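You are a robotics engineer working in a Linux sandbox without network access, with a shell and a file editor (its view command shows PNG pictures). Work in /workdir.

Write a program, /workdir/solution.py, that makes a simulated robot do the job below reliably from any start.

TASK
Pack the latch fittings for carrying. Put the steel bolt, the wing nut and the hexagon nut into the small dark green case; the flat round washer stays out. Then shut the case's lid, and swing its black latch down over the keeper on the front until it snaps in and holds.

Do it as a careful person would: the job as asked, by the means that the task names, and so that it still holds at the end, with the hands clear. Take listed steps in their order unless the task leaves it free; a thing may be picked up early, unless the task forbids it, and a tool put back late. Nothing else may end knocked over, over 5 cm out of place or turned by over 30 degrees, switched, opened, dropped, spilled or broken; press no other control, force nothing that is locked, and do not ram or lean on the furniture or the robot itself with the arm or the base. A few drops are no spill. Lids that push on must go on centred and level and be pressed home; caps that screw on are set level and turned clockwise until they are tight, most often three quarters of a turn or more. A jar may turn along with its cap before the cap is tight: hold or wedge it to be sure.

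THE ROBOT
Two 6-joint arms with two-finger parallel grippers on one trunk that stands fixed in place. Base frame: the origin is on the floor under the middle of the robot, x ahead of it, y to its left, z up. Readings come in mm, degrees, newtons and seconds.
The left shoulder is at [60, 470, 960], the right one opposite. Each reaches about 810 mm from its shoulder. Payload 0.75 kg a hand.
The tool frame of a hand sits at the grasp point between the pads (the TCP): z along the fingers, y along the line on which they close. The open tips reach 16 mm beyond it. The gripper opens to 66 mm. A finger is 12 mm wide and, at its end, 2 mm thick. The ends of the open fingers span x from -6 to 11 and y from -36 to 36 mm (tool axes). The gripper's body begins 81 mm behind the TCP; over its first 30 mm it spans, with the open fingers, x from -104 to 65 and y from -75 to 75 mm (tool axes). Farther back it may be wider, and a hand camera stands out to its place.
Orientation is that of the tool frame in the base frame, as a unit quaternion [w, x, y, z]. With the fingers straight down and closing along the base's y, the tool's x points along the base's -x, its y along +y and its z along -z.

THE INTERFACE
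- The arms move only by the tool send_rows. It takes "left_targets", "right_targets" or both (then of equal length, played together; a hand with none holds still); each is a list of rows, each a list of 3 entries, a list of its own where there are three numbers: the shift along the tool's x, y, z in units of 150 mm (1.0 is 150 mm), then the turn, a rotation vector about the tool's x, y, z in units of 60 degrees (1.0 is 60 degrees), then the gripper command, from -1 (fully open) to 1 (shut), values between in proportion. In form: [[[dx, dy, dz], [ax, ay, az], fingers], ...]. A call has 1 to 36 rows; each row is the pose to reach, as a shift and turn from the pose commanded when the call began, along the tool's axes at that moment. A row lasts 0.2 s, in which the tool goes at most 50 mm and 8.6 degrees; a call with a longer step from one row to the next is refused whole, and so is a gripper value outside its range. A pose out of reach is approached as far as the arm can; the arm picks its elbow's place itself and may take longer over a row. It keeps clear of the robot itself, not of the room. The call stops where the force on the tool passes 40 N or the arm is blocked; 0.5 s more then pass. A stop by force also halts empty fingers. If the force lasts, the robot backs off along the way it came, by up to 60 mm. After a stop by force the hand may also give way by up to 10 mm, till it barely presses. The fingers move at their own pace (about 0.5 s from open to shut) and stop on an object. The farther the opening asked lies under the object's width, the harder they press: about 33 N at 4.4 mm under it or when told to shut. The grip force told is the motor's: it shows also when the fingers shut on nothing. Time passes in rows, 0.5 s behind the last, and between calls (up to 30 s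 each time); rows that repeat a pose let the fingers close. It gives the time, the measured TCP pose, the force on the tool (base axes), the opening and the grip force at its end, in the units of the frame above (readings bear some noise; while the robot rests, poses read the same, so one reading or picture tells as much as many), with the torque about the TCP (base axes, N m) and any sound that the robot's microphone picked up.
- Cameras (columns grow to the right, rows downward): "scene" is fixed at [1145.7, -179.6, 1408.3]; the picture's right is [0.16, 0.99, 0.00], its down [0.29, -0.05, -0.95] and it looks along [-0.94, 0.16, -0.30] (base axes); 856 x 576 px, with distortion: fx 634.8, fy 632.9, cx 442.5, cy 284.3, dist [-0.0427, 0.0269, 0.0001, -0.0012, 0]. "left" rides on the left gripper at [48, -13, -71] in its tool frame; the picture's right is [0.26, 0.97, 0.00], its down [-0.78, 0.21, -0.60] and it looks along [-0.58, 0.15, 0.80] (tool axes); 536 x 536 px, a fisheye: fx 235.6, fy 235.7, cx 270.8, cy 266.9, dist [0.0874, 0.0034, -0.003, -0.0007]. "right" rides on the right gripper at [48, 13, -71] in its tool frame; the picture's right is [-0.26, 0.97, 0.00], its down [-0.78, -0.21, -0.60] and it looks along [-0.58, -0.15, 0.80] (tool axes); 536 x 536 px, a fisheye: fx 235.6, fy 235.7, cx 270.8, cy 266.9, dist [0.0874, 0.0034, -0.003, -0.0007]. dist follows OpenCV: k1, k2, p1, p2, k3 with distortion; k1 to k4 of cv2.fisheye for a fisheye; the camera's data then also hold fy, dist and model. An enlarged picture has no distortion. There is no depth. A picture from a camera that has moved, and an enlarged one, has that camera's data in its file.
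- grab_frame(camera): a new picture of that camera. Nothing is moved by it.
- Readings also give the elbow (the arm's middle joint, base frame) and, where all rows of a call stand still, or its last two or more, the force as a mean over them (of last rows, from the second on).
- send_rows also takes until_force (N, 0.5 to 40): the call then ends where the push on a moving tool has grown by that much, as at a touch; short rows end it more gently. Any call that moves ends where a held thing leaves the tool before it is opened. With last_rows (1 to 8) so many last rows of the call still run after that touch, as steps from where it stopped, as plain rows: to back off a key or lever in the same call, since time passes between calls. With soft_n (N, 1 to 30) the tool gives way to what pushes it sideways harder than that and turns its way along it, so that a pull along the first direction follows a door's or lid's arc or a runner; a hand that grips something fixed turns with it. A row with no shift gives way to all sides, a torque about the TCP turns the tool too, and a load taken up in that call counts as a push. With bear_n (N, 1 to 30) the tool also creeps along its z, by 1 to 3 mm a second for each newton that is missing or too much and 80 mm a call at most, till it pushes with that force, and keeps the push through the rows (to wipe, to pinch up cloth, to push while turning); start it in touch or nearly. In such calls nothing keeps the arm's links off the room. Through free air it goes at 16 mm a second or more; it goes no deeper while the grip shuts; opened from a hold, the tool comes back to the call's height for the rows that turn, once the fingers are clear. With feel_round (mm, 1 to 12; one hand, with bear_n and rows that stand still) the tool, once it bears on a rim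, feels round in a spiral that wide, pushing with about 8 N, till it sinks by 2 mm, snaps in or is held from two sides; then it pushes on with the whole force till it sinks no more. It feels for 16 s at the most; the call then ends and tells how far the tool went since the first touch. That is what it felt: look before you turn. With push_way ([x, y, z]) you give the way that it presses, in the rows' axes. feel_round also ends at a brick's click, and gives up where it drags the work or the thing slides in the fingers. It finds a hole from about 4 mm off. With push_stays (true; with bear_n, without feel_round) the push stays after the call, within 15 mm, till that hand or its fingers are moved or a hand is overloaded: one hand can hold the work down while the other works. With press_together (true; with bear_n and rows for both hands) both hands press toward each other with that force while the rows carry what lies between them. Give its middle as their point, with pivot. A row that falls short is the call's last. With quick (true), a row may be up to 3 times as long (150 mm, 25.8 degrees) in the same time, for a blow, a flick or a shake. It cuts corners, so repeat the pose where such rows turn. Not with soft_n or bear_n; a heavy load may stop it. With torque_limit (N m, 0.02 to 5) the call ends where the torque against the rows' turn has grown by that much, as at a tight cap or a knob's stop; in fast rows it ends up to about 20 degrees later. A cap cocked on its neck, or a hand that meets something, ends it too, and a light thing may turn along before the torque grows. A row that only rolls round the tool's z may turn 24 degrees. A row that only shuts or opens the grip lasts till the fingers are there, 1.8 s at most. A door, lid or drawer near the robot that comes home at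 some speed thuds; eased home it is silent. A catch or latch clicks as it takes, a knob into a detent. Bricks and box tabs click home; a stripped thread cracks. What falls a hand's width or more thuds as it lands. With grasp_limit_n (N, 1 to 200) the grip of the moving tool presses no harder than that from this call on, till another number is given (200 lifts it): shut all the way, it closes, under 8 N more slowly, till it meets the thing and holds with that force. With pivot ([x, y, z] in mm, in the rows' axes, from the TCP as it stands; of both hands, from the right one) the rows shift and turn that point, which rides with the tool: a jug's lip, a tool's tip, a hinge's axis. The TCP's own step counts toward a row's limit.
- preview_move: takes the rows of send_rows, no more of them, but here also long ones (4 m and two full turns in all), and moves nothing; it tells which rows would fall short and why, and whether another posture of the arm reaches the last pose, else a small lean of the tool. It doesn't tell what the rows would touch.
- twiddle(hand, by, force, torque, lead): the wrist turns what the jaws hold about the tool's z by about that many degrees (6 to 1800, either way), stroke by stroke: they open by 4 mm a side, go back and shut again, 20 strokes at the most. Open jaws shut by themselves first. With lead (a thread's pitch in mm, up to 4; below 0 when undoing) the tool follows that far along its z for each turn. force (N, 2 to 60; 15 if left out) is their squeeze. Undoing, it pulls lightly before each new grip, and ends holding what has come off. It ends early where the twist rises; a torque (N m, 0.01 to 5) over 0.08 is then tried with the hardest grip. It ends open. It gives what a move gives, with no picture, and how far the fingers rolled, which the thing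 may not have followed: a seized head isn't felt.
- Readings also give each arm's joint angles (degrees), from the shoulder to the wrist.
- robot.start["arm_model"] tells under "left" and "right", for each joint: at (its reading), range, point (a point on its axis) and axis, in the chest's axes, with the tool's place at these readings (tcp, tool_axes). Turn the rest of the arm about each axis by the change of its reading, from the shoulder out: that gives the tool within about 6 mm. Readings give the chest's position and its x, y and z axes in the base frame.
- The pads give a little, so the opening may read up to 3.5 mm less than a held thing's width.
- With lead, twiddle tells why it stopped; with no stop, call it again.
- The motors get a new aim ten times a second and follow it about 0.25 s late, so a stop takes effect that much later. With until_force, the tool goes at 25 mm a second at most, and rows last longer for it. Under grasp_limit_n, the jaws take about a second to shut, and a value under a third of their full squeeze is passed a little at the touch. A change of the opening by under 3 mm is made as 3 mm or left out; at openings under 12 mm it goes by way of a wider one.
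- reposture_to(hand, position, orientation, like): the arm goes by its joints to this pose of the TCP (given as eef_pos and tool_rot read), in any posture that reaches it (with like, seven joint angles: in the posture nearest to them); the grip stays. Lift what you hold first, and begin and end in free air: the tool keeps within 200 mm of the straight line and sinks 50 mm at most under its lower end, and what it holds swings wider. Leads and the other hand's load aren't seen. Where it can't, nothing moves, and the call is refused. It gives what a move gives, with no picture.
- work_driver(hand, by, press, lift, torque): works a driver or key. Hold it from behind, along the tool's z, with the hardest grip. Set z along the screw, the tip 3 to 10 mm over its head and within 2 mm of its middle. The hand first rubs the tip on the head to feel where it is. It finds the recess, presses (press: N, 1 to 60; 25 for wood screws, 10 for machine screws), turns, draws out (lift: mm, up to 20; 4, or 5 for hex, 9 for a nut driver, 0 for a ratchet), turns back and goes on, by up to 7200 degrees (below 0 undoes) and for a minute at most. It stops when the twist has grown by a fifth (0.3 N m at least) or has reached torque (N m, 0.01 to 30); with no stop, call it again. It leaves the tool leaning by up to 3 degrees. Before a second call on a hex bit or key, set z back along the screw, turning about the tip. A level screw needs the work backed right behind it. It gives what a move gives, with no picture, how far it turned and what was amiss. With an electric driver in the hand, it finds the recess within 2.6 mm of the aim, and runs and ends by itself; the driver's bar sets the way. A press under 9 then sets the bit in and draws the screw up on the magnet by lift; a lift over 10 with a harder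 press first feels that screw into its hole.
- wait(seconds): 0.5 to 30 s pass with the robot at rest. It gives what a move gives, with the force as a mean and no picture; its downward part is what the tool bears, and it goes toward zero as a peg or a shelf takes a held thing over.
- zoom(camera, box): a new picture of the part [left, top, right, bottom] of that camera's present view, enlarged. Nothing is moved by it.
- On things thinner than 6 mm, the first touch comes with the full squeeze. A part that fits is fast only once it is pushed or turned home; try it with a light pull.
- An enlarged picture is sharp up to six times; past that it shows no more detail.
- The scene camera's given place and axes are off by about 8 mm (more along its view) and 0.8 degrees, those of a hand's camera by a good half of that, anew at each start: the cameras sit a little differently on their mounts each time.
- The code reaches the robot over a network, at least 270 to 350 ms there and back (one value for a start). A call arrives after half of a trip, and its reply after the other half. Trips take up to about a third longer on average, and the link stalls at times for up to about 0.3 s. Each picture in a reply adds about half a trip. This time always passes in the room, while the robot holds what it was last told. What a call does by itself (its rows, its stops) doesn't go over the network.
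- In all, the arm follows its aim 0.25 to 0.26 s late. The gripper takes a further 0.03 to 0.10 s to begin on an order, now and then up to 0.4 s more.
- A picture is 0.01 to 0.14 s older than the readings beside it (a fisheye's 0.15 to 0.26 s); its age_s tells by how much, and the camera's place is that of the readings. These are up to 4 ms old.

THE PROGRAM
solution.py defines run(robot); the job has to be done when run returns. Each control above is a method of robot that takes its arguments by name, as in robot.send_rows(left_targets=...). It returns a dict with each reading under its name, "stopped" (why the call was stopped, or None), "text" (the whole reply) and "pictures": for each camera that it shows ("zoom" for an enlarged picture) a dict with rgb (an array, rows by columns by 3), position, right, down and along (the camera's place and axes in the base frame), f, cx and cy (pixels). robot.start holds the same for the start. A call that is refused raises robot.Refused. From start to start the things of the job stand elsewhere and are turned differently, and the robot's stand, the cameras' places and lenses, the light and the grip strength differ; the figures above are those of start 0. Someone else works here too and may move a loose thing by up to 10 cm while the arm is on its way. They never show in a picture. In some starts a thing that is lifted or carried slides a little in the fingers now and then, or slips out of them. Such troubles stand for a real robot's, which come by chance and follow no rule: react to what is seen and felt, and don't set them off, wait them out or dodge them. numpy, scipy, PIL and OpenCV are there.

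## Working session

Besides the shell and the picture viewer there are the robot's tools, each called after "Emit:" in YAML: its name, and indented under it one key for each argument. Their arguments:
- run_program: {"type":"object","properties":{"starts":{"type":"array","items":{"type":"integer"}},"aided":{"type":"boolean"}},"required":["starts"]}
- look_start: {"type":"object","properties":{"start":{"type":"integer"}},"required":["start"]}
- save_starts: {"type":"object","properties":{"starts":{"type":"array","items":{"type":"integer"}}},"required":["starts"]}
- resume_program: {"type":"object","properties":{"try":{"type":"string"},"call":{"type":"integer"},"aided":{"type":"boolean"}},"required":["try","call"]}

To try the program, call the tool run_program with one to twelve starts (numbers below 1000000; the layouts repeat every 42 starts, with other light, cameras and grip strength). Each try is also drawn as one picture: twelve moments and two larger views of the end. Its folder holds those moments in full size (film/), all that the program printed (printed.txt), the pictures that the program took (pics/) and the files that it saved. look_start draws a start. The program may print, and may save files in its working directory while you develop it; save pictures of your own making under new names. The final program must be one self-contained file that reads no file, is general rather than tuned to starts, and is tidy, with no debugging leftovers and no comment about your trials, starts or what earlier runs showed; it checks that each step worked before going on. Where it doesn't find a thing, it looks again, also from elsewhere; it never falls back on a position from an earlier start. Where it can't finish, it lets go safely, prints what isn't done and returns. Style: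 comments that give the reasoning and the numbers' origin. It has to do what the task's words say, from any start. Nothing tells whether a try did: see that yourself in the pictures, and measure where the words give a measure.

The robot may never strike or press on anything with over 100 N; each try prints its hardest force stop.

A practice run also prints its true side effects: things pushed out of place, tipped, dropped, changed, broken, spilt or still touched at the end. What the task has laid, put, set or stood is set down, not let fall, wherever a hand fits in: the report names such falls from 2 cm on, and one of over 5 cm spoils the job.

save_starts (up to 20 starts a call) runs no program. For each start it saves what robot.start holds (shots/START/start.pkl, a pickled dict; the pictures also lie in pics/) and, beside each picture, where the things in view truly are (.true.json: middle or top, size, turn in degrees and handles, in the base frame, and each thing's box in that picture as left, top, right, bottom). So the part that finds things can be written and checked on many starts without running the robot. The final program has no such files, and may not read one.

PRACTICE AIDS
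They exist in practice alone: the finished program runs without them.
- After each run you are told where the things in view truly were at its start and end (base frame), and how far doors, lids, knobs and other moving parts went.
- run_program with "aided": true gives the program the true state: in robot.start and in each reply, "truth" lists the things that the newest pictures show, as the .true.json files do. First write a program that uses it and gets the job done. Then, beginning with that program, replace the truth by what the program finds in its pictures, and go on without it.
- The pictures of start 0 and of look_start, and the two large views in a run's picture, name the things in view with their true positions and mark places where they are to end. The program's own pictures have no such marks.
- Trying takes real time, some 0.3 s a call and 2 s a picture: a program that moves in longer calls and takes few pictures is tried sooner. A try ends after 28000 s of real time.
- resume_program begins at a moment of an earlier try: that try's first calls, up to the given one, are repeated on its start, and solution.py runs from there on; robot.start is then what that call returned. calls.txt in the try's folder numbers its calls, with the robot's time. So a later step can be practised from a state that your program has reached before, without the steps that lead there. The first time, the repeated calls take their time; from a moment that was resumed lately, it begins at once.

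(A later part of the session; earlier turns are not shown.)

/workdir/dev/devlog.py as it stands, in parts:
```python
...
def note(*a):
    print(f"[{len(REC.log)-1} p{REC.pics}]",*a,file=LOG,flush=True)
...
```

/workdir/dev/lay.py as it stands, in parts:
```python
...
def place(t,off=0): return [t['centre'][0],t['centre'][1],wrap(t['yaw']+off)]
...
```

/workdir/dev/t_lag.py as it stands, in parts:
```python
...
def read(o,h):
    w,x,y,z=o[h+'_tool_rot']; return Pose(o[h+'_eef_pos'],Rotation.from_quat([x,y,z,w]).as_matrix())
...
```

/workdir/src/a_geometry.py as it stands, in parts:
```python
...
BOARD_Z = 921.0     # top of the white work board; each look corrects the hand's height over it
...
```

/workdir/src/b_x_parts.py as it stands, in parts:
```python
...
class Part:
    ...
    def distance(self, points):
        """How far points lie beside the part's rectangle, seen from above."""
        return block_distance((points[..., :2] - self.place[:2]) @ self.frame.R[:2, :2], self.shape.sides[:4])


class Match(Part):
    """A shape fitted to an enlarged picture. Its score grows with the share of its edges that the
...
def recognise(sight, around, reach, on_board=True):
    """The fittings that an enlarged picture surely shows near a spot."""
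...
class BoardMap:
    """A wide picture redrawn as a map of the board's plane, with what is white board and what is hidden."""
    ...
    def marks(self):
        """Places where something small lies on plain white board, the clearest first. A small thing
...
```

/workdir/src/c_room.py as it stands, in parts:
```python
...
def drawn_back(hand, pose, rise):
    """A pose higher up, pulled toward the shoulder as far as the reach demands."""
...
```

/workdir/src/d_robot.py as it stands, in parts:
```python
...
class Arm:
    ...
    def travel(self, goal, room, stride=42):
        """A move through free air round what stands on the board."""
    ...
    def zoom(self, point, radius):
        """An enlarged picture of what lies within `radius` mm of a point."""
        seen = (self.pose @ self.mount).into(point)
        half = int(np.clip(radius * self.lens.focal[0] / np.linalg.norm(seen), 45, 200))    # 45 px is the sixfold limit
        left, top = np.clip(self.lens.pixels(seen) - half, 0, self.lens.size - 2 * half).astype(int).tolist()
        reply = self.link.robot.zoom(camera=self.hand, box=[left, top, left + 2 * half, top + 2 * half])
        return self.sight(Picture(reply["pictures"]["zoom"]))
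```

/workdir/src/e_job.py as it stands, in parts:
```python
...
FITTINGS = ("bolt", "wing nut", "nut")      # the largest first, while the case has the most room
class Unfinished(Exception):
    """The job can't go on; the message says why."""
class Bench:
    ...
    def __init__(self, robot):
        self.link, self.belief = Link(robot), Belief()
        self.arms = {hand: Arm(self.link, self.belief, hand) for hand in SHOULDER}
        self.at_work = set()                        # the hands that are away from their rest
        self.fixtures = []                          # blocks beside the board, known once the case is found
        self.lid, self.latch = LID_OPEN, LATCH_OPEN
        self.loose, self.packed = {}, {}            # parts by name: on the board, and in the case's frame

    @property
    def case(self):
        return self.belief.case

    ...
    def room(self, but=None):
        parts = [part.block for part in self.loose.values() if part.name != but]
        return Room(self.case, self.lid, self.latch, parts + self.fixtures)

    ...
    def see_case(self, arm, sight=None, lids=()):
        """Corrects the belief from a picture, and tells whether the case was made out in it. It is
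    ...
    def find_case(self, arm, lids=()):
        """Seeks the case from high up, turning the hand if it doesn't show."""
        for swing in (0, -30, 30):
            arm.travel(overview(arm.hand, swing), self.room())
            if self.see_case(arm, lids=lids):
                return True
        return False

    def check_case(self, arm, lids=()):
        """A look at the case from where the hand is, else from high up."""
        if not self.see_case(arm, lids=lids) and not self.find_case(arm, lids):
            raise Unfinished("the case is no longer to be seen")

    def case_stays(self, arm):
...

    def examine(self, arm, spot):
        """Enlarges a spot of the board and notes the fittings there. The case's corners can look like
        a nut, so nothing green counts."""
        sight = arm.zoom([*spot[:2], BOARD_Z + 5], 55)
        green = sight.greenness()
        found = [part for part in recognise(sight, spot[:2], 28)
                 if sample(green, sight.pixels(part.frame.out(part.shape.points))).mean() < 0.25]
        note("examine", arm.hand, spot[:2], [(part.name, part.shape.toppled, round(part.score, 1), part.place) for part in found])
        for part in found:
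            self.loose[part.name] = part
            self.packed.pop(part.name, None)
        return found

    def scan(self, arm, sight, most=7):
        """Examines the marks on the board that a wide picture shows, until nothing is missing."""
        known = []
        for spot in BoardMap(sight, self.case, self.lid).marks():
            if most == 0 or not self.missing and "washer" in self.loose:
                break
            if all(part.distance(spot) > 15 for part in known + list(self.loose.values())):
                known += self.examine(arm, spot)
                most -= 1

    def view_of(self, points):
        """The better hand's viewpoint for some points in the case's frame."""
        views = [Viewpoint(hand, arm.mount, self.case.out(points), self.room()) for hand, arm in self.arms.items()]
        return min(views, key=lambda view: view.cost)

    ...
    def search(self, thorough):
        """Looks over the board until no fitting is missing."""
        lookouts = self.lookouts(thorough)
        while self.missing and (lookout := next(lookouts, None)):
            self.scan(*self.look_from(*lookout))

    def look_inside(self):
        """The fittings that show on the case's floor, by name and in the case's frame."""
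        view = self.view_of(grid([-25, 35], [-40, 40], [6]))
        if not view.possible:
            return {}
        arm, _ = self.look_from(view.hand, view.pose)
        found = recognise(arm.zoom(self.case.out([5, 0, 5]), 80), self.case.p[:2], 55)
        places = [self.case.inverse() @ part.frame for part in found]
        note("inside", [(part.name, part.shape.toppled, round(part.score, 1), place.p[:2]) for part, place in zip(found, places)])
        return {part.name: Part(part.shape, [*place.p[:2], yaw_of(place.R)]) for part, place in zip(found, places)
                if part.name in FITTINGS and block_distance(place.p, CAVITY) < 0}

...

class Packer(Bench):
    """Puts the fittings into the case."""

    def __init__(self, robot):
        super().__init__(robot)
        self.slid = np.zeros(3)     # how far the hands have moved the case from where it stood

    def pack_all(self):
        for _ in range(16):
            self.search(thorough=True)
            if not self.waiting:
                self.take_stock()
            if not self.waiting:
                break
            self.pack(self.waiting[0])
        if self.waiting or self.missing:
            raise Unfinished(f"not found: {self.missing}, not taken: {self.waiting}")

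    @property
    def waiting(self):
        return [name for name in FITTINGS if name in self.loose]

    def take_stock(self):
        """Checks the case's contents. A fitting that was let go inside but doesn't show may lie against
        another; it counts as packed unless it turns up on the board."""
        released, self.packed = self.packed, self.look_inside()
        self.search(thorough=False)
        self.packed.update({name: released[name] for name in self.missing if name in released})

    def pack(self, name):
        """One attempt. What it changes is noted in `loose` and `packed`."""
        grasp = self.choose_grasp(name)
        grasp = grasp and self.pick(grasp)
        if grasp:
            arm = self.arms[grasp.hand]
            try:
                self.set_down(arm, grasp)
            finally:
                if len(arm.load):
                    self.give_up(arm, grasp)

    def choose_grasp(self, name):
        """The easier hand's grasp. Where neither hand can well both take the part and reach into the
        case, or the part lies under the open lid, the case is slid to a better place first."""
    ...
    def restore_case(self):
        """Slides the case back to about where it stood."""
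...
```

```bash
cd /workdir && cat src/f_close.py src/g_main.py dev/devlog.py dev/full.py dev/n.sh dev/calls.py dev/zooms.py dev/t_fp3.py dev/lay.py; ls runs | tail; ls runs/$(ls runs | tail -1)
```

```text
class Closer(Packer):
    """Shuts the case and latches it."""

    @property
    def latched(self):
        return self.lid == 0 and any("click" in sound for sound in self.link.sounds)

    def shut_lid(self):
        for _ in range(5):
            sweep = min((LidSweep(hand, self.case) for hand in SHOULDER), key=lambda sweep: sweep.cost)
            note("sweep", sweep.hand, round(sweep.cost, 1), round(sweep.free), round(sweep.slack), sweep.values)
            if sweep.possible:
                self.sweep_lid(sweep)
            if self.lid == 0:
                return
        raise Unfinished("the lid would not shut")

    def sweep_lid(self, sweep):
        arm = self.use(sweep.hand)
        arm.opening = FULL_GAP
        if not self.approach(arm, sweep.pose(LID_OPEN, 70)):
            return
        before = self.case @ sweep.pose(LID_OPEN, 70)
        arm.glide(self.case @ sweep.pose(LID_OPEN))
        if not self.case_stays(arm):
            arm.glide(before)
            return
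        arm.settle(self.case @ sweep.pose(LID_OPEN), 3)
        arm.set_opening(sweep.OPENING)
        # The lid hangs on the lower finger and lands early; from 22 degrees on it is eased home.
        for angles in (np.arange(LID_OPEN - 2, 21, -3), np.arange(21, -2.5, -1)):
            arm.follow([arm.aim(self.case @ sweep.pose(lid)) for lid in angles])
        arm.glide(self.case @ sweep.pose(-2, 80), 50)
        self.check_case(arm, lids=(0, LID_OPEN))       # by its weight the lid rests at one end or the other

    def latch_lid(self):
        self.link.sounds.clear()
        for _ in range(5):
            plans = [(Backing(hand, self.case), LatchPush(other, self.case))
                     for hand, other in (("left", "right"), ("right", "left"))]
            backing, push = min(plans, key=lambda plan: plan[0].cost + plan[1].cost)
            note("latch", backing.hand, [(round(p.cost, 1), round(p.free), round(p.slack)) for p in (backing, push)])
            if backing.possible and push.possible:
                self.snap(backing, push)
            if self.latched:
                return
        raise Unfinished("the latch did not click")

    def snap(self, backing, push):
        """One hand backs the case while the other swings the latch down and presses it in."""
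        backer, pusher = self.use(backing.hand), self.arms[push.hand]
        backer.opening, pusher.opening = FULL_GAP, 0
        if not self.approach(backer, backing.pose(12, 110)):
            return
        backer.glide(self.case @ backing.pose(12))
        backer.settle(self.case @ backing.pose(5), 3)
        self.use(backing.hand, push.hand)
        if self.approach(pusher, push.pose(LATCH_OPEN, 15).shifted([-50, 0, 15])):
            pusher.glide(self.case @ push.pose(LATCH_OPEN, 8))
            if self.case_stays(pusher):
                # The latch swings freely until its hook meets the keeper, at 6 degrees.
                pusher.settle(self.case @ push.pose(LATCH_OPEN, 4), 3)
                pusher.follow([pusher.aim(self.case @ push.pose(latch)) for latch in np.arange(LATCH_OPEN, 7, -4)], rest=1)
                self.latch = 0
                self.squeeze(pusher, backer)
            pusher.glide(pusher.pose.shifted(self.case.R @ [-45, 0, 10]))
        backer.glide(backer.pose.shifted(12 * self.case.R[:, 0]))
        backer.glide(backer.pose.shifted(self.case.R @ [0, 80 * backer.side, 40]))
        self.use()

    def squeeze(self, pusher, backer):
        """Presses from both sides, ever harder, until the latch clicks. A catch takes up to 25 N, and of
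        the force asked for some three quarters arrive. Once friction holds the tips, they also pull the
        latch down, and at last slide to its very edge. Both hands creep toward the pusher's side
        meanwhile, which keeps the joints' friction in a known direction and its reading low."""
        inward, aside, rows = self.case.R[:, 0], self.case.R[:, 1] * pusher.side, np.arange(44)
        forces, pulls = np.interp(rows, [3, 31], [0, 36]), np.interp(rows, [12, 31, 43], [0, 7, 18])
        shifts = np.outer(0.4 * (rows + 1), aside)
        ramps = {pusher: pusher.pressing(shifts, np.outer(forces + 2, inward) - np.outer(pulls, UP)),
                 backer: backer.pressing(shifts, np.outer(0.9 * forces, -inward - 0.2 * UP))}
        span = (backer.pose.p - pusher.pose.p) @ inward
        for done in range(0, len(forces), 4):
            closed_in = span - (backer.pose.p - pusher.pose.p) @ inward
            if self.latched or closed_in > 24:      # hands that close in so far haven't the latch between them
                break
            why = self.link.send({arm: ramp[done:done + 4] for arm, ramp in ramps.items()})
            note("  squeeze", round(forces[done + 3]), *[(self.case.into(a.pose.out(TIP)).round(), np.round(self.link.readings[a.hand + "_ft_force"])) for a in ramps], REC.state())
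            if why:
                return
        # Both let up together, or the one left pressing would shove the case away.
        slack = {arm: arm.command.twist_to(arm.pressing([np.zeros(3)], [np.zeros(3)])[0]) for arm in ramps}
        self.link.send({arm: [arm.command.nudged(share * twist) for share in eased(6)] for arm, twist in slack.items()})
        note("  released", *[(self.case.into(a.pose.out(TIP)).round(), np.round(self.link.readings[a.hand + "_ft_force"])) for a in ramps], REC.state())


def do_job(job):
    job.survey()
    job.pack_all()
    job.restore_case()
    job.shut_lid()
    job.latch_lid()


def run(robot):
    job = Closer(robot)
    try:
        do_job(job)
    except (Unfinished, robot.Refused) as trouble:
        print("Not finished:", trouble)
    job.use()


import pickle, time, traceback, base64, zlib
np.set_printoptions(linewidth=200, suppress=True, precision=1, legacy='1.25')
LOG=open('notes.txt','w'); REC=None; JOB=None; SNAPS={}
def note(*a):
    print(f"[{len(REC.log)-1} p{REC.pics}]",*a,file=LOG,flush=True)
def snapshot(j):
    P=lambda p:(p.p.tolist(),p.R.tolist()); T=lambda d:{n:(SHAPES.index(p.shape),p.place.tolist()) for n,p in d.items()}
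    return dict(mean=j.belief.mean.tolist(),cov=j.belief.covariance.tolist(),lid=j.lid,latch=j.latch,at_work=sorted(j.at_work),loose=T(j.loose),packed=T(j.packed),slid=j.slid.tolist(),
        fix=[(P(f),s) for f,s in j.fixtures],sounds=list(j.link.sounds),
        arms={h:dict(command=P(a.command),home=P(a.home),last_look=P(a.last_look),mount=P(a.mount),opening=a.opening,command_known=a.command_known,load=a.load.tolist()) for h,a in j.arms.items()})
def restore(robot,S,cls):
    start=dict(robot.start); start['pictures']={h:robot.grab_frame(camera=h)['pictures'][h] for h in SHOULDER}; robot.start=start
    j=cls(robot); j.belief.mean=np.array(S['mean']); j.belief.covariance=np.array(S['cov']); j.lid,j.latch,j.at_work,j.slid=S['lid'],S['latch'],set(S['at_work']),np.array(S['slid'])
    j.loose,j.packed=({n:Part(SHAPES[i],p) for n,(i,p) in S[k].items()} for k in ('loose','packed')); j.fixtures=[(Pose(*f),s) for f,s in S['fix']]; j.link.sounds=S['sounds']
    for h,A in S['arms'].items():
        for k,v in A.items(): setattr(j.arms[h],k,Pose(*v) if k in('command','home','last_look','mount') else np.array(v).reshape(-1,3) if k=='load' else v)
    return j
class Rec:
    """dev only: records calls"""
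    def __init__(s, robot):
        global REC; REC=s
        s.r=robot; s.start=robot.start; s.Refused=robot.Refused; s.log=[('start',{},{k:v for k,v in robot.start.items() if k!='pictures'})]; s.known={t['name']:t for t in robot.start.get('truth',[])}; s.pics=0
    def __getattr__(s, name):
        def call(**kw):
            if JOB: SNAPS[len(s.log)-1]=snapshot(JOB)
            o=getattr(s.r,name)(**kw); s.log.append((name,kw,{k:v for k,v in o.items() if k!='pictures'})); s.pics+=len(o.get('pictures') or {})
            for t in o.get('truth') or []:
                k=s.known.get(t['name'])
                if k and t['name'] in ('small case','bolt','nut','wing nut','washer') and name!='send_rows' and (np.linalg.norm(np.subtract(t['centre'],k['centre']))>2.5): note('   TRUE',t['name'],k['centre'],'->',t['centre'],t['yaw'],t['tilt'])
                if name!='send_rows' or not k: s.known[t['name']]=t
            if name=='send_rows':
                e=extra(o)
                if e or o['stopped']: note('   REPLY',o['stopped'],e)
            return o
        return call
    def state(s):
        T={t['name']:t for t in s.log[-1][2].get('truth') or []}
        c=T.get('small case')
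        return f"{c and c['centre']} {c and c['yaw']} t{c and c['tilt']} lid {T.get('small case lid',{}).get('now')} latch {T.get('small case latch',{}).get('now')}" if T else ''
    def save(s):
        pickle.dump(s.log,open('log.pkl','wb')); pickle.dump(SNAPS,open('snaps.pkl','wb')); pickle.dump(FITS,open('fits.pkl','wb'))
def extra(o):
    known=('clock','left_','right_','chest','left joints','right joints','stopped','stops so far')
    return [l[:150] for l in o['text'].split('\n') if l and not l.startswith(known)]
_fit_case=fit_case; FITS=[]
def fit_case(sight,lid,prior,cov,search):
    f=_fit_case(sight,lid,prior,cov,search)
    FITS.append(dict(pic=REC.pics,rgb=sight.picture.rgb.astype(np.uint8),lens={k:v for k,v in vars(sight.picture).items() if k not in('rgb','told')},reading=(sight.reading.p,sight.reading.R),mount=(sight.mount.p,sight.mount.R),gap=sight.gap,error=sight.error,lid=lid,prior=prior,cov=cov,search=search,truth=dict(REC.known),res=f and (f.found,f.seen,f.params)))
    return f
def experiment(body,snap=None):
    def run(robot):
        global JOB
        robot=Rec(robot); t=time.time()
        JOB=restore(robot,pickle.loads(zlib.decompress(base64.b64decode(snap))),Closer) if snap else Closer(robot)
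        try: body(JOB,robot)
        except Exception: note(traceback.format_exc()); print('EXC')
        SNAPS[len(robot.log)-1]=snapshot(JOB)
        print(list(JOB.packed),JOB.link.sounds,len(robot.log),robot.pics,round(time.time()-t)); robot.save()
    return run
def body(job,robot):
    try: do_job(job)
    except Unfinished as e: note('UNFINISHED',e); print('UNFINISHED',e)
    job.use()
run=experiment(body)
#!/bin/sh
sed -e 's/array(//g' -e 's/\])/]/g' -e 's/  */ /g' -e 's/\.0\b//g' -e 's/\.,/,/g' /workdir/runs/$1/notes.txt | cut -c1-200
import pickle,numpy as np,sys
d=sys.argv[1]; L=pickle.load(open(f'/workdir/runs/{d}/log.pkl','rb'))
for i in range(int(sys.argv[2]),min(int(sys.argv[3]),len(L))):
    n,kw,o=L[i]; T={t['name']:t for t in o.get('truth') or []}; c=T.get('small case')
    r=lambda k: np.round(o[k]).astype(int) if k in o else ''
    print(i,n,[(k[0],len(v)) for k,v in kw.items() if 'targets' in k],o.get('clock'),r('left_eef_pos'),r('left_ft_force'),r('right_eef_pos'),r('right_ft_force'),c and (c['centre'],c['yaw']),T.get('small case lid',{}).get('now'),T.get('small case latch',{}).get('now'),o.get('heard') or '',o.get('stopped') or '')
exec(open('/workdir/dev/lay.py').read().split("if __name__")[0])
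import re
sys.path.insert(0,'/workdir/dev'); from mont import mont
def pictures(d,kind='zoom'):
    L=pickle.load(open(f'/workdir/runs/{d}/log.pkl','rb')); S=pickle.load(open(f'/workdir/runs/{d}/snaps.pkl','rb'))
    fs=[f for f in sorted(glob.glob(f'/workdir/runs/{d}/pics/*.png')) if not f.split('/')[-1].startswith('000')]
    notes=open(f'/workdir/runs/{d}/notes.txt').read(); last=L[0][2]; n=0; known={t['name']:t for t in last.get('truth') or []}
    for i,(name,kw,o) in enumerate(L):
        if name=='send_rows': last=o
        if name in('zoom','grab_frame'):
            f=fs[n]; n+=1; known.update({t['name']:t for t in o.get('truth') or []})
            if name!=kind: continue
            h=kw['camera']; s=S[i-1] if kind=='zoom' else S[i]; B=Belief(); B.mean=np.array(s['mean']); B.covariance=np.array(s['cov'])
            w,x,y,z=last[h+'_tool_rot']; rd=Pose(last[h+'_eef_pos'],Rotation.from_quat([x,y,z,w]).as_matrix())
            B.loosen_arm(h,min(1.0,0.02+np.linalg.norm(Pose(*s['arms'][h]['last_look']).twist_to(rd)*[1,1,1,3,3,3])/250))
            H=B.selector(h,rd)[:6]; data=json.load(open(f[:-4]+'.json')); data['rgb']=cv2.imread(f)[...,::-1]
            sight=Sight(Picture(data),rd,Pose(*s['arms'][h]['mount']),last[h+'_finger_gap'],H@B.mean,H@B.covariance@H.T)
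            m=re.search(rf'\[{i} p{n}\] examine \w+ \[\s*(\S+)\s+(\S+?)\s*\]',notes)
            yield dict(run=d,call=i,pic=n,sight=sight,spot=m and np.array([float(m[1]),float(m[2])]),truth=dict(known),case=B.case,lid=s['lid'],hand=h)
exec(open('/workdir/dev/zooms.py').read())
from multiprocessing import Pool
def work(d):
    out=[]; seen=set()
    for Z in pictures(d):
        if Z['spot'] is None: continue
        key=(tuple((Z['spot']/6).round()),tuple((Z['sight'].reading.p/15).round()))
        if key in seen: continue
        seen.add(key)
        for m in match_shapes(Z['sight'],SHAPES,Z['spot'],28):
            t=Z['truth'].get(m.name); true=bool(t) and np.linalg.norm(m.frame.out(m.shape.middle)[:2]-t['centre'][:2])<32 and m.shape.toppled==(t['tilt']>45 and m.name!='bolt')
            if m.score>2.4 or true:
                sc=m.score-oddness(Z['sight'],m)
                if (true and sc<3.8) or (not true and sc>2.5): out.append(f"{'T' if true else 'F'} {d} p{Z['pic']} {m.name} {'top'*m.shape.toppled} {m.score:.1f} -> {sc:.1f}")
    return out
if __name__=='__main__':
    with Pool(2) as p: print('\n'.join(sorted(sum(p.map(work,sys.argv[1:],1),[]))))
import sys,pickle,glob,json
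exec(''.join(open(f).read() for f in sorted(glob.glob('/workdir/src/*.py'))))
np.set_printoptions(linewidth=200,suppress=True,precision=1)
def layout(s):
    T={}
    for c in ('left','right','scene'):
        T.update({t['name']:t for t in json.load(open(f'/workdir/shots/{s}/pics/000_{c}.true.json'))['things']})
    return T
def place(t,off=0): return [t['centre'][0],t['centre'][1],wrap(t['yaw']+off)]
if __name__=='__main__':
    for s in range(42):
        T=layout(s); print(s,*[f"{n[:4]} {tuple(int(v) for v in place(T[n],90 if n=='small case' else 0))}" if n in T else n+' -' for n in ('small case','bolt','nut','wing nut','washer')])
025_start38
026_start38
027_start38
028_start38
029_start38
030_start38
031_start1
031_start21
031_start22
031_start32
calls.txt
film
film.png
fits.pkl
log.pkl
matches.pkl
notes.txt
pics
printed.txt
snaps.pkl
solution.py
```

```bash
cd /workdir && python dev/lay.py; sh dev/n.sh 031_start22 | grep -v "case \(left\|right\) 0 " | head -90
```

```text
0 smal (405, 66, 6) bolt (360, 289, 89) nut (473, 324, 71) wing (292, -53, 144) washer -
1 smal (475, 56, -8) bolt (405, 249, -127) nut (464, 229, 121) wing (516, -149, -177) washer -
2 smal (446, 53, 1) bolt (381, 296, 17) nut (617, 192, 163) wing (430, -155, -53) washer -
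3 smal (472, -43, -1) bolt (421, 170, 46) nut (603, 152, 17) wing (524, -256, 85) wash (500, -210, -90)
4 smal (435, 0, 0) bolt (334, 219, 100) nut (557, 179, 141) wing (370, -228, -48) wash (500, -160, -90)
5 smal (435, 0, 0) bolt (312, 253, 85) nut (566, 186, 56) wing (348, -149, 19) wash (500, -160, -90)
6 smal (421, 49, -8) bolt (398, 203, 134) nut (340, 192, 52) wing (378, -183, -48) washer -
7 smal (401, 11, -5) bolt (463, 167, -129) nut (412, 243, -128) wing (510, -214, -72) washer -
8 smal (488, 61, -1) bolt (398, 199, 74) nut (394, 144, 71) wing (325, -173, 168) washer -
9 smal (342, 99, -4) bolt (326, 267, -37) nut (388, 219, -155) wing (381, -109, -75) washer -
10 smal (351, -39, -5) bolt (321, 223, -148) nut (609, 142, -26) wing (475, -132, 150) wash (500, -210, -90)
11 smal (450, 68, -8) bolt (433, 245, -127) nut (423, 327, -90) wing (531, -142, -133) washer -
12 smal (428, -28, 2) bolt (363, 176, 63) nut (547, 132, -103) wing (536, -125, -83) washer -
13 smal (475, -212, -2) bolt (256, 72, 147) nut (352, 60, -42) wing (242, -279, 27) wash (450, -360, -90)
14 smal (458, 74, 0) bolt (419, 256, 81) nut (532, 271, -179) wing (355, -145, -136) washer -
15 smal (468, -6, 9) bolt (466, 230, 106) nut (414, 150, 25) wing (382, -240, -121) wash (500, -210, -90)
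16 smal (359, 15, 6) bolt (337, 265, 176) nut (547, 170, -71) wing (479, -172, 30) washer -
17 smal (406, 60, 2) bolt (365, 275, -3) nut (495, 201, -74) wing (465, -86, 16) washer -
18 smal (451, 28, -1) bolt (463, 277, -71) nut (522, 283, 97) wing (408, -185, -64) washer -
19 smal (445, -76, 1) bolt (315, 202, 108) nut (617, 157, 174) wing (300, -170, -7) wash (500, -210, -90)
20 smal (451, -17, 2) bolt (391, 220, 55) nut (545, 120, -146) wing (315, -251, 131) wash (500, -210, -90)
21 smal (527, -88, -5) bolt (466, 53, -27) nut (582, 155, 106) wing (349, -224, 122) washer -
22 smal (456, -83, -4) bolt (541, 174, 42) nut (675, 222, -177) wing (639, -202, 122) washer -
23 smal (410, 49, -2) bolt (306, 244, 66) nut (501, 167, 30) wing (501, -112, -122) wash (500, -160, -90)
24 smal (480, 56, -8) bolt (516, 244, -101) nut (575, 203, -160) wing (419, -138, -149) washer -
25 smal (379, -4, 8) bolt (292, 135, -6) nut (366, 163, 111) wing (351, -123, -36) wash (500, -210, -90)
26 smal (515, 81, 4) bolt (396, 312, -3) nut (340, 224, 166) wing (491, -59, 3) washer -
27 smal (435, 50, 0) bolt (423, 301, -179) nut (537, 186, -176) wing (431, -71, -143) washer -
28 smal (435, 50, 0) bolt (297, 103, 25) nut (436, 234, -50) wing (542, -131, -159) washer -
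29 smal (435, 50, 0) bolt (304, 185, -115) nut (416, 267, -82) wing (431, -79, -47) washer -
30 smal (435, 50, 0) bolt (494, 170, 2) nut (576, 329, 158) wing (324, -83, -127) washer -
31 smal (375, 24, -5) bolt (303, 200, -147) nut (488, 116, 175) wing (360, -177, -85) washer -
32 smal (429, 144, 0) bolt (466, 311, 174) nut (545, 152, -140) wing (350, -129, -157) washer -
33 smal (486, 29, 2) bolt (407, 265, -115) nut (580, 217, -179) wing (358, 23, 12) washer -
34 smal (454, 0, -8) bolt (528, 230, 102) nut (544, 111, 122) wing (452, -195, 31) washer -
35 smal (435, 50, 0) bolt (388, 264, -88) nut (630, 212, -16) wing (529, -116, -77) washer -
36 smal (487, 48, -4) bolt (336, 309, 178) nut (400, 323, -141) wing (310, -69, -93) washer -
37 smal (432, -35, 6) bolt (433, 181, -6) nut (600, 122, 176) wing (406, -279, 125) wash (500, -210, -90)
38 smal (492, 83, -9) bolt (326, 214, -55) nut (443, 307, 125) wing (324, -182, 8) washer -
39 smal (397, -68, 9) bolt (324, 105, -115) nut (559, 222, 167) wing (329, -265, -155) wash (500, -210, -90)
40 smal (447, 42, 4) bolt (398, 194, 82) nut (591, 232, 124) wing (495, -203, -98) washer -
41 smal (396, -57, 3) bolt (312, 235, -8) nut (334, 191, 128) wing (292, -98, -62) washer -
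[2 p1] case right 100 [(105, 355, 383)] (0, [ 1.3, 0.2, -4.8, -0.6, 0.2, 0.1, -10.4, -70.4, -1.8])
[5 p3] examine right [ 640.5 -179. ] [('wing nut', False, 4.8, [ 631.3, -179.9, 125.2])]
[6 p4] examine right [ 595.5 -185. ] [('wing nut', False, 5.3, [ 631.5, -179.8, 125.3]), ('washer', False, 4.6, [ 592.1, -189.8, -3.3])]
[7 p5] examine right [ 726. -357.5] []
[8 p6] examine right [ 619.5 -296. ] []
[9 p7] examine right [ 304.5 -381.5] []
[10 p8] examine right [388.5 -2. ] []
[12 p9] mount right [-3.3 -2.9 8.3 0.3 -0.4 -0.2] 143 182
[14 p10] mount right [-5.5 -6.9 17. 0.5 -0.6 -1.2] 130 182
[16 p11] mount right [-3.4 -3.2 8.2 0.1 -0.3 -0.3] 153 182
[16 p11] case right 25 [(105, 49, 50)] (0, [ 0.1, -0.2, 1. , -0.3, -0.2, -0.3, 3.4, -8.5, 0.1])
[20 p13] examine left [685.5 224.5] [('nut', False, 4.6, [677.6, 225.7, 3.9])]
[21 p14] examine left [528. 161.5] [('bolt', False, 8.1, [536.4, 174. , 42.9])]
[23 p15] mount left [ 2.5 -0.9 7. 0.1 -0.1 -0.1] 178 182
[23 p15] grasp bolt left 12 [-137.3 4.9 5.8] 39 30
[29 p16] wall 3.1 [-45. 111.4 -3.8] [ 2.4 -1.5 0.9]
[33 p17] TRUE small case [456, -83, 958] -> [410, 25, 958] -98 0
[33 p17] slid [-44.3 108.5 -3.3]
[33 p17] grasp bolt left 0.3 [42.6 -4.4 -6.4] 39 12
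[36 p18] examine left [536.4 174. ] [('bolt', False, 5.3, [530.4, 167.2, 42.7])]
[38 p18] touch 5 [-1.3 -1.3 -1.8] 2
[40 p18] touch 5 [-1.6 -1.4 -0.9] 1.1
[41 p18] gripped bolt 8.4
[42 p18] placing 0.5 [35.2 6.6 9. 99. ] [ 1.8 14.3 -179.8]
[45 p19] TRUE bolt [541, 174, 930] -> [405, 46, 1032] 171 14
[49 p19] down [ 1.9 -0.2 -0. ] 8.4
[50 p19] packed bolt
[51 p19] grasp wing nut right 5.7 [-17.4 -37.1 1.6] 33 9
[54 p20] TRUE bolt [405, 46, 1032] -> [409, 40, 934] 172 0
[56 p20] wall 3.4 [-45. -35. 0.3] [ 1.6 1.5 -0.6]
[60 p21] TRUE bolt [409, 40, 934] -> [364, 7, 934] 173 0
[60 p21] TRUE small case [410, 25, 958] -> [366, -7, 958] -98 0
[60 p21] slid [-88.8 76.7 -3.1]
[60 p21] grasp wing nut right 3.2 [-17.6 -36.3 2.2] 32 9
[63 p22] examine right [ 631.5 -179.8] [('wing nut', False, 3.2, [ 636.9, -206.8, 133.6])]
[65 p23] examine right [ 636.9 -206.8] [('wing nut', False, 5, [ 635.7, -205.2, 122.1])]
[67 p23] touch 5 [-1.5 1.8 -2.4] 2.9
[69 p23] touch 5 [-2.4 3.4 0.3] 1.6
[70 p23] gripped wing nut 11.5
[71 p23] placing 0.5 [37.9 6.8 10.2 6.5] [ 24.9 -14.9 0. ]
[74 p24] TRUE wing nut [639, -202, 931] -> [379, -24, 1033] -2 50
[76 p24] down [ 1. 0.5 -0.8] 11.5
[77 p24] packed wing nut
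[78 p24] grasp nut left 0.7 [ 2.1 -37.7 -0.5] 39 21
[82 p25] TRUE wing nut [379, -24, 1033] -> [398, -13, 935] -44 74
[82 p25] examine left [677.6 225.7] [('nut', False, 4.9, [672.7, 220. , 3.1])]
[84 p25] touch 5 [-1.6 -0.8 0.1] 1
[85 p25] gripped nut 15.4
[86 p25] placing 1.1 [38.8 6.1 14.1 1.8] [ 34.8 12.9 -179.9]
[89 p26] TRUE nut [675, 222, 925] -> [390, 4, 1024] -9 57
[91 p26] down [ 1.8 0.9 -0.1] 15.4
[92 p26] packed nut
[97 p27] TRUE nut [390, 4, 1024] -> [413, 3, 929] -7 0
[98 p28] inside [('bolt', False, 5.9, [ 2.7, 12. ])]
[102 p30] examine left [613.5 272.5] [('nut', True, 3.9, [646.9, 274.3, -2.4])]
[103 p31] examine left [294. 365.5] []
[104 p32] examine left [717. 277.] [('wing nut', False, 3.3, [703. , 276.2, -1.2])]
[104 p32] grasp wing nut left 1.1 [ 4.9 -41.9 5.1] 38 11
[106 p33] examine left [703. 276.2] []
[108 p35] examine left [714. 274.] [('bolt', False, 4.1, [698.9, 288.3, 83.5])]
[111 p37] examine left [615. 274.] []
[112 p38] examine left [294. 367.] []
[113 p39] examine left [654. 319.] [('bolt', False, 3.8, [617.4, 316. , 183. ])]
[114 p40] examine left [508.5 313. ] [('bolt', False, 3.5, [532. , 312. , 2.8])]
[115 p41] examine left [718.5 278.5] [('wing nut', False, 3.9, [704.7, 277.1, -1.4])]
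[115 p41] grasp bolt left 1.9 [ 21.8 -36.6 22. ] 64 11
[117 p42] examine left [532. 312.] []
[119 p44] examine left [664.5 170.5] []
[122 p46] examine left [613.5 272.5] []
[123 p47] examine left [292.5 368.5] []
[124 p48] examine left [507. 313.] [('nut', True, 3.9, [521.1, 311.3, 2.2])]
[125 p49] examine left [652.5 320.5] [('bolt', False, 3.8, [615.7, 316.9, 183.5])]
[125 p49] grasp bolt left 2.4 [ 28.5 -37.3 22. ] 44 10
[127 p50] examine left [615.7 316.9] []
[129 p52] examine left [778.5 187. ] []
[132 p54] examine left [613.5 274. ] []
[133 p55] examine left [292.5 368.5] []
[134 p56] examine left [466.5 313. ] []
[135 p57] examine left [651. 322.] [('bolt', False, 3.6, [616.3, 317.9, 183.2])]
[135 p57] grasp bolt left 2.5 [ 28.5 -38.5 22. ] 46 10
[137 p58] examine left [616.3 317.9] []
[139 p60] examine left [784.5 184. ] []
[142 p62] examine left [609. 272.5] []
[143 p63] examine left [292.5 368.5] []
[144 p64] examine left [651. 322.] [('bolt', False, 3.4, [615.5, 317.8, 183.1])]
[144 p64] grasp bolt left 2.5 [ 29.1 -37.9 22. ] 44 10
[146 p65] examine left [615.5 317.8] []
[148 p67] examine left [778.5 190. ] []
[151 p69] examine left [613.5 274. ] []
[152 p70] examine left [292.5 368.5] []
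```

```bash
cd /workdir && python - <<'EOF'
import re
p='src/e_job.py'; s=open(p).read()

s=s.replace('''        self.loose, self.packed = {}, {}            # parts by name: on the board, and in the case's frame
''','''        self.loose, self.packed = {}, {}            # parts by name: on the board, and in the case's frame
        self.nearest_x = np.inf                     # the board reaches at least this near, for a part lay there
''')

s=s.replace('''        """A look at the case from where the hand is, else from high up."""
        if not self.see_case(arm, lids=lids) and not self.find_case(arm, lids):
            raise Unfinished("the case is no longer to be seen")
''','''        """A look at the case from where the hand is, else from a little farther off, else from high up."""
        if self.see_case(arm, lids=lids):
            return
        arm.travel(drawn_back(arm.hand, arm.pose, 80), self.room())
        if not self.see_case(arm, lids=lids) and not self.find_case(arm, lids):
            raise Unfinished("the case is no longer to be seen")
''')

a=s.index('    def examine(self'); b=s.index('    def view_of(self')
s=s[:a]+'''    def examine(self, arm, spot):
        """Enlarges a spot of the board and notes the fittings there, unless they were seen better elsewhere."""
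        found = recognise(arm.zoom([*spot[:2], BOARD_Z + 5], 55), spot[:2], 28)
        note("examine", arm.hand, spot[:2], [(part.name, part.shape.toppled, round(part.score, 1), part.place) for part in found])
        for part in found:
            self.loose[part.name] = max(part, self.loose.get(part.name, part), key=lambda match: match.score)
            self.nearest_x = min(self.nearest_x, part.place[0])
        return found

    def scan(self, arm, sight, most=7):
        """Examines the marks on the board that a wide picture shows, until all parts are known beyond doubt."""
        known = []
        for spot in BoardMap(sight, self.case, self.lid).marks():
            doubtful = any(part.score < Match.SURE + 0.7 for part in self.loose.values())
            if most == 0 or not (self.missing or doubtful or "washer" not in self.loose):
                break
            if all(part.distance(spot) > 15 for part in known + list(self.loose.values())):
                known += self.examine(arm, spot)
                most -= 1

'''+s[b:]

s=s.replace('''self.case.p[:2], 55)
        places''','''self.case.p[:2], 55, on_board=False)
        places''')

a=s.index('class Packer(Bench)'); b=s.index('    def pack(self, name)')
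s=s[:a]+'''class Packer(Bench):
    """Puts the fittings into the case."""

    def __init__(self, robot):
        super().__init__(robot)
        self.slid = np.zeros(3)     # how far the hands have moved the case from where it stood
        self.slipped = set()        # the fittings that fell from the fingers near the case

    def pack_all(self):
        """Packs what lies on the board, checks the result and packs whatever that check turns up."""
        try:
            self.pack_loose()
            self.take_stock()
            self.pack_loose()
        finally:
            self.restore_case()
        if outside := [name for name in FITTINGS if name not in self.packed]:
            raise Unfinished("not in the case: " + ", ".join(outside))

    def pack_loose(self):
        """Up to four attempts at each fitting; one that fails goes to the end of the line."""
        line = 4 * list(FITTINGS)
        for name in line:
            if name in self.missing:
                self.search(thorough=True)
            if name in self.loose:
                self.pack(name)

    def take_stock(self):
        """Checks the case's contents. A fitting that was let go inside but doesn't show may lie against
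        another; it counts as packed unless it turns up on the board."""
        released, self.packed = self.packed, self.look_inside()
        self.search(thorough=not self.slipped.isdisjoint(self.missing))
        self.packed = {**released, **self.packed}

'''+s[b:]
open(p,'w').write(s)
EOF
sh dev/n.sh 031_start1 | grep -v "case \(left\|right\) 0 " | head -70
```

```text
[2 p1] case right 100 [(105, 260, 293)] (0, [-0.5, -2.9, 1.2, -1. , -0.1, 0.3, 29. , 56.8, -8.2])
[5 p3] examine right [615. 65.5] []
[6 p4] examine right [387. 230.5] []
[7 p5] examine right [ 517.5 -146. ] [('wing nut', False, 6.3, [ 514.5, -147.7, 2.1])]
[8 p6] examine right [ 501. -104.] [('washer', False, 7.2, [ 498.1, -108.2, -1.1])]
[9 p7] examine right [ 564. -218.] [('nut', True, 4.3, [ 571.9, -228.7, 12.7])]
[10 p8] examine right [ 655.5 -318.5] []
[11 p9] examine right [366. -29.] []
[13 p10] mount right [ 1. 0. 1.9 -0.1 -0.4 0.2] 181 182
[17 p12] examine left [463.5 229. ] [('nut', False, 5.1, [461.1, 230.3, 2.2])]
[18 p13] examine left [417. 269.5] [('bolt', False, 7.6, [404.5, 256.5, 234.6])]
[20 p14] mount left [ 4.2 -1.8 -1.8 0.1 -0.1 -0.1] 174 182
[20 p14] grasp bolt left 1 [-125.4 -0. -0. ] 63 25
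[22 p15] examine left [404.5 256.5] [('bolt', False, 6.1, [403.4, 254.5, 231.7])]
[24 p15] touch 5 [ 1.6 0.9 -3.3] 3.3
[25 p15] gripped bolt 8.4
[26 p15] placing 0.9 [31.7 6.4 12.6 99. ] [ 10.6 18.1 -179.5]
[28 p16] TRUE bolt [405, 249, 930] -> [473, 76, 1029] 171 14
[29 p16] down [-0.1 -0.1 -2.7] 8.4
[30 p16] packed bolt
[31 p16] grasp wing nut right 11.8 [ 9.4 -8.3 5.8] 51 7
[34 p17] TRUE bolt [473, 76, 1029] -> [483, 73, 934] 171 0
[37 p17] wall 3.1 [-45. -70.6 18. ] [-0.3 -0. -1.3]
[41 p18] TRUE bolt [483, 73, 934] -> [435, 6, 934] -170 0
[41 p18] TRUE small case [475, 56, 958] -> [434, -13, 958] -80 0
[41 p18] slid [-41.1 -67.8 17.8]
[41 p18] grasp wing nut right 2.8 [ 6.5 -4.2 9.4] 43 7
[44 p19] examine right [ 514.5 -147.7] [('wing nut', False, 6.1, [ 514. , -152.4, 6.3])]
[47 p19] touch 5 [-0.5 -0.1 -3.1] 3.1
[49 p19] touch 5 [-1.1 -1. -2.1] 2
[50 p19] gripped wing nut 11.5
[51 p19] placing 1 [31.1 6.2 12.6 7.6] [ 11.5 -12.7 -178.7]
[54 p20] TRUE wing nut [516, -149, 931] -> [438, -22, 1028] 11 20
[58 p20] down [ 0.9 -0.6 -1.6] 11.5
[59 p20] packed wing nut
[60 p20] grasp nut left 2.9 [-58. 0. 0.] 57 34
[64 p21] TRUE wing nut [438, -22, 1028] -> [451, -22, 935] 12 0
[64 p21] TRUE nut [464, 229, 925] -> [422, 155, 925] 122 0
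[64 p21] examine left [461.1 230.3] []
[66 p23] examine left [411. 155.5] []
[67 p24] examine left [451.5 220. ] []
[68 p25] examine left [430.5 226. ] []
[69 p26] examine left [621. 380.5] []
[72 p28] examine left [426. 152.5] [('nut', False, 4.6, [420.5, 155.5, 3.7])]
[72 p28] grasp nut left 2.9 [-116.2 0.2 0. ] 55 16
[74 p29] examine left [420.5 155.5] [('nut', False, 4.6, [421.5, 154.5, 2.4])]
[75 p29] touch 5 [ 1.1 1.2 -0.2] 0.2
[76 p29] gripped nut 15.4
[77 p29] placing 5 [12.6 5.5 19.2 -5.4] [ -3.9 -0.7 -64.8]
[79 p30] TRUE nut [422, 155, 925] -> [402, 20, 935] 65 3
[79 p30] case left 25 [(105, 21, 21)] (1, [ 0.1, 0. , 1.7, -0.5, 0.5, 0. , 4.9, 0.6, -1.5])
[82 p31] TRUE small case [433, -12, 958] -> [432, -9, 958] -81 0
[82 p31] TRUE nut [402, 20, 935] -> [325, 258, 1197] -157 24
[83 p31] placing 5 [13.3 5.6 19.7 -5.3] [ -2.9 -0.8 -64.4]
[85 p32] TRUE nut [325, 258, 1197] -> [404, 23, 934] 64 2
[85 p32] case left 25 [(105, 13, 26)] (0, [ 0.2, 0.1, 0.5, -0.1, 0.1, 0. , 1.2, -2.6, -3.2])
[86 p32] REPLY stopped in row 15 (left hand): the held thing left the tool; the commanded pose is now the measured one ['heard: thud']
[87 p33] TRUE bolt [433, 9, 934] -> [431, 13, 934] -172 0
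[87 p33] TRUE small case [431, -9, 958] -> [429, -5, 958] -82 0
[87 p33] TRUE wing nut [449, -19, 935] -> [447, -16, 935] 10 0
[87 p33] TRUE nut [404, 23, 934] -> [453, 86, 925] 162 180
[88 p33] DROPPED nut [-10.9 15.8 70.9]
[95 p36] inside [('bolt', False, 4.8, [12.9, 15.2]), ('wing nut', False, 4, [ 17.2, -13.8])]
[99 p38] examine left [460.5 77.5] [('nut', False, 4.2, [454.2, 82.4, 42.6])]
[99 p38] grasp nut left 6.4 [98.1 16.5 -0.1] 40 2
[106 p39] wall 3.5 [-45. -16.5 -18. ] [ 4.3 -1.4 -4.6]
[110 p40] TRUE bolt [431, 13, 934] -> [390, -5, 934] 172 0
[110 p40] TRUE small case [429, -5, 958] -> [383, -22, 958] -99 0
[110 p40] TRUE wing nut [447, -16, 935] -> [397, -37, 935] -8 0
[110 p40] slid [-83.8 -86.2 0.3]
```

```bash
cd /workdir && grep -n "nearest_x\|on_board=False\|def pack_loose\|slipped\|waiting" src/*.py
```

```text
src/d_robot.py:108:        """Whether the part that the hand should hold has slipped out."""
src/e_job.py:24:        self.nearest_x = np.inf                     # the board reaches at least this near, for a part lay there
src/e_job.py:132:            self.nearest_x = min(self.nearest_x, part.place[0])
src/e_job.py:183:        found = recognise(arm.zoom(self.case.out([5, 0, 5]), 80), self.case.p[:2], 55, on_board=False)
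src/e_job.py:204:        self.slipped = set()        # the fittings that fell from the fingers near the case
src/e_job.py:217:    def pack_loose(self):
src/e_job.py:230:        self.search(thorough=not self.slipped.isdisjoint(self.missing))
src/e_job.py:383:        """Lays a part back where it was taken. If it has slipped out, looks round for it instead."""
```

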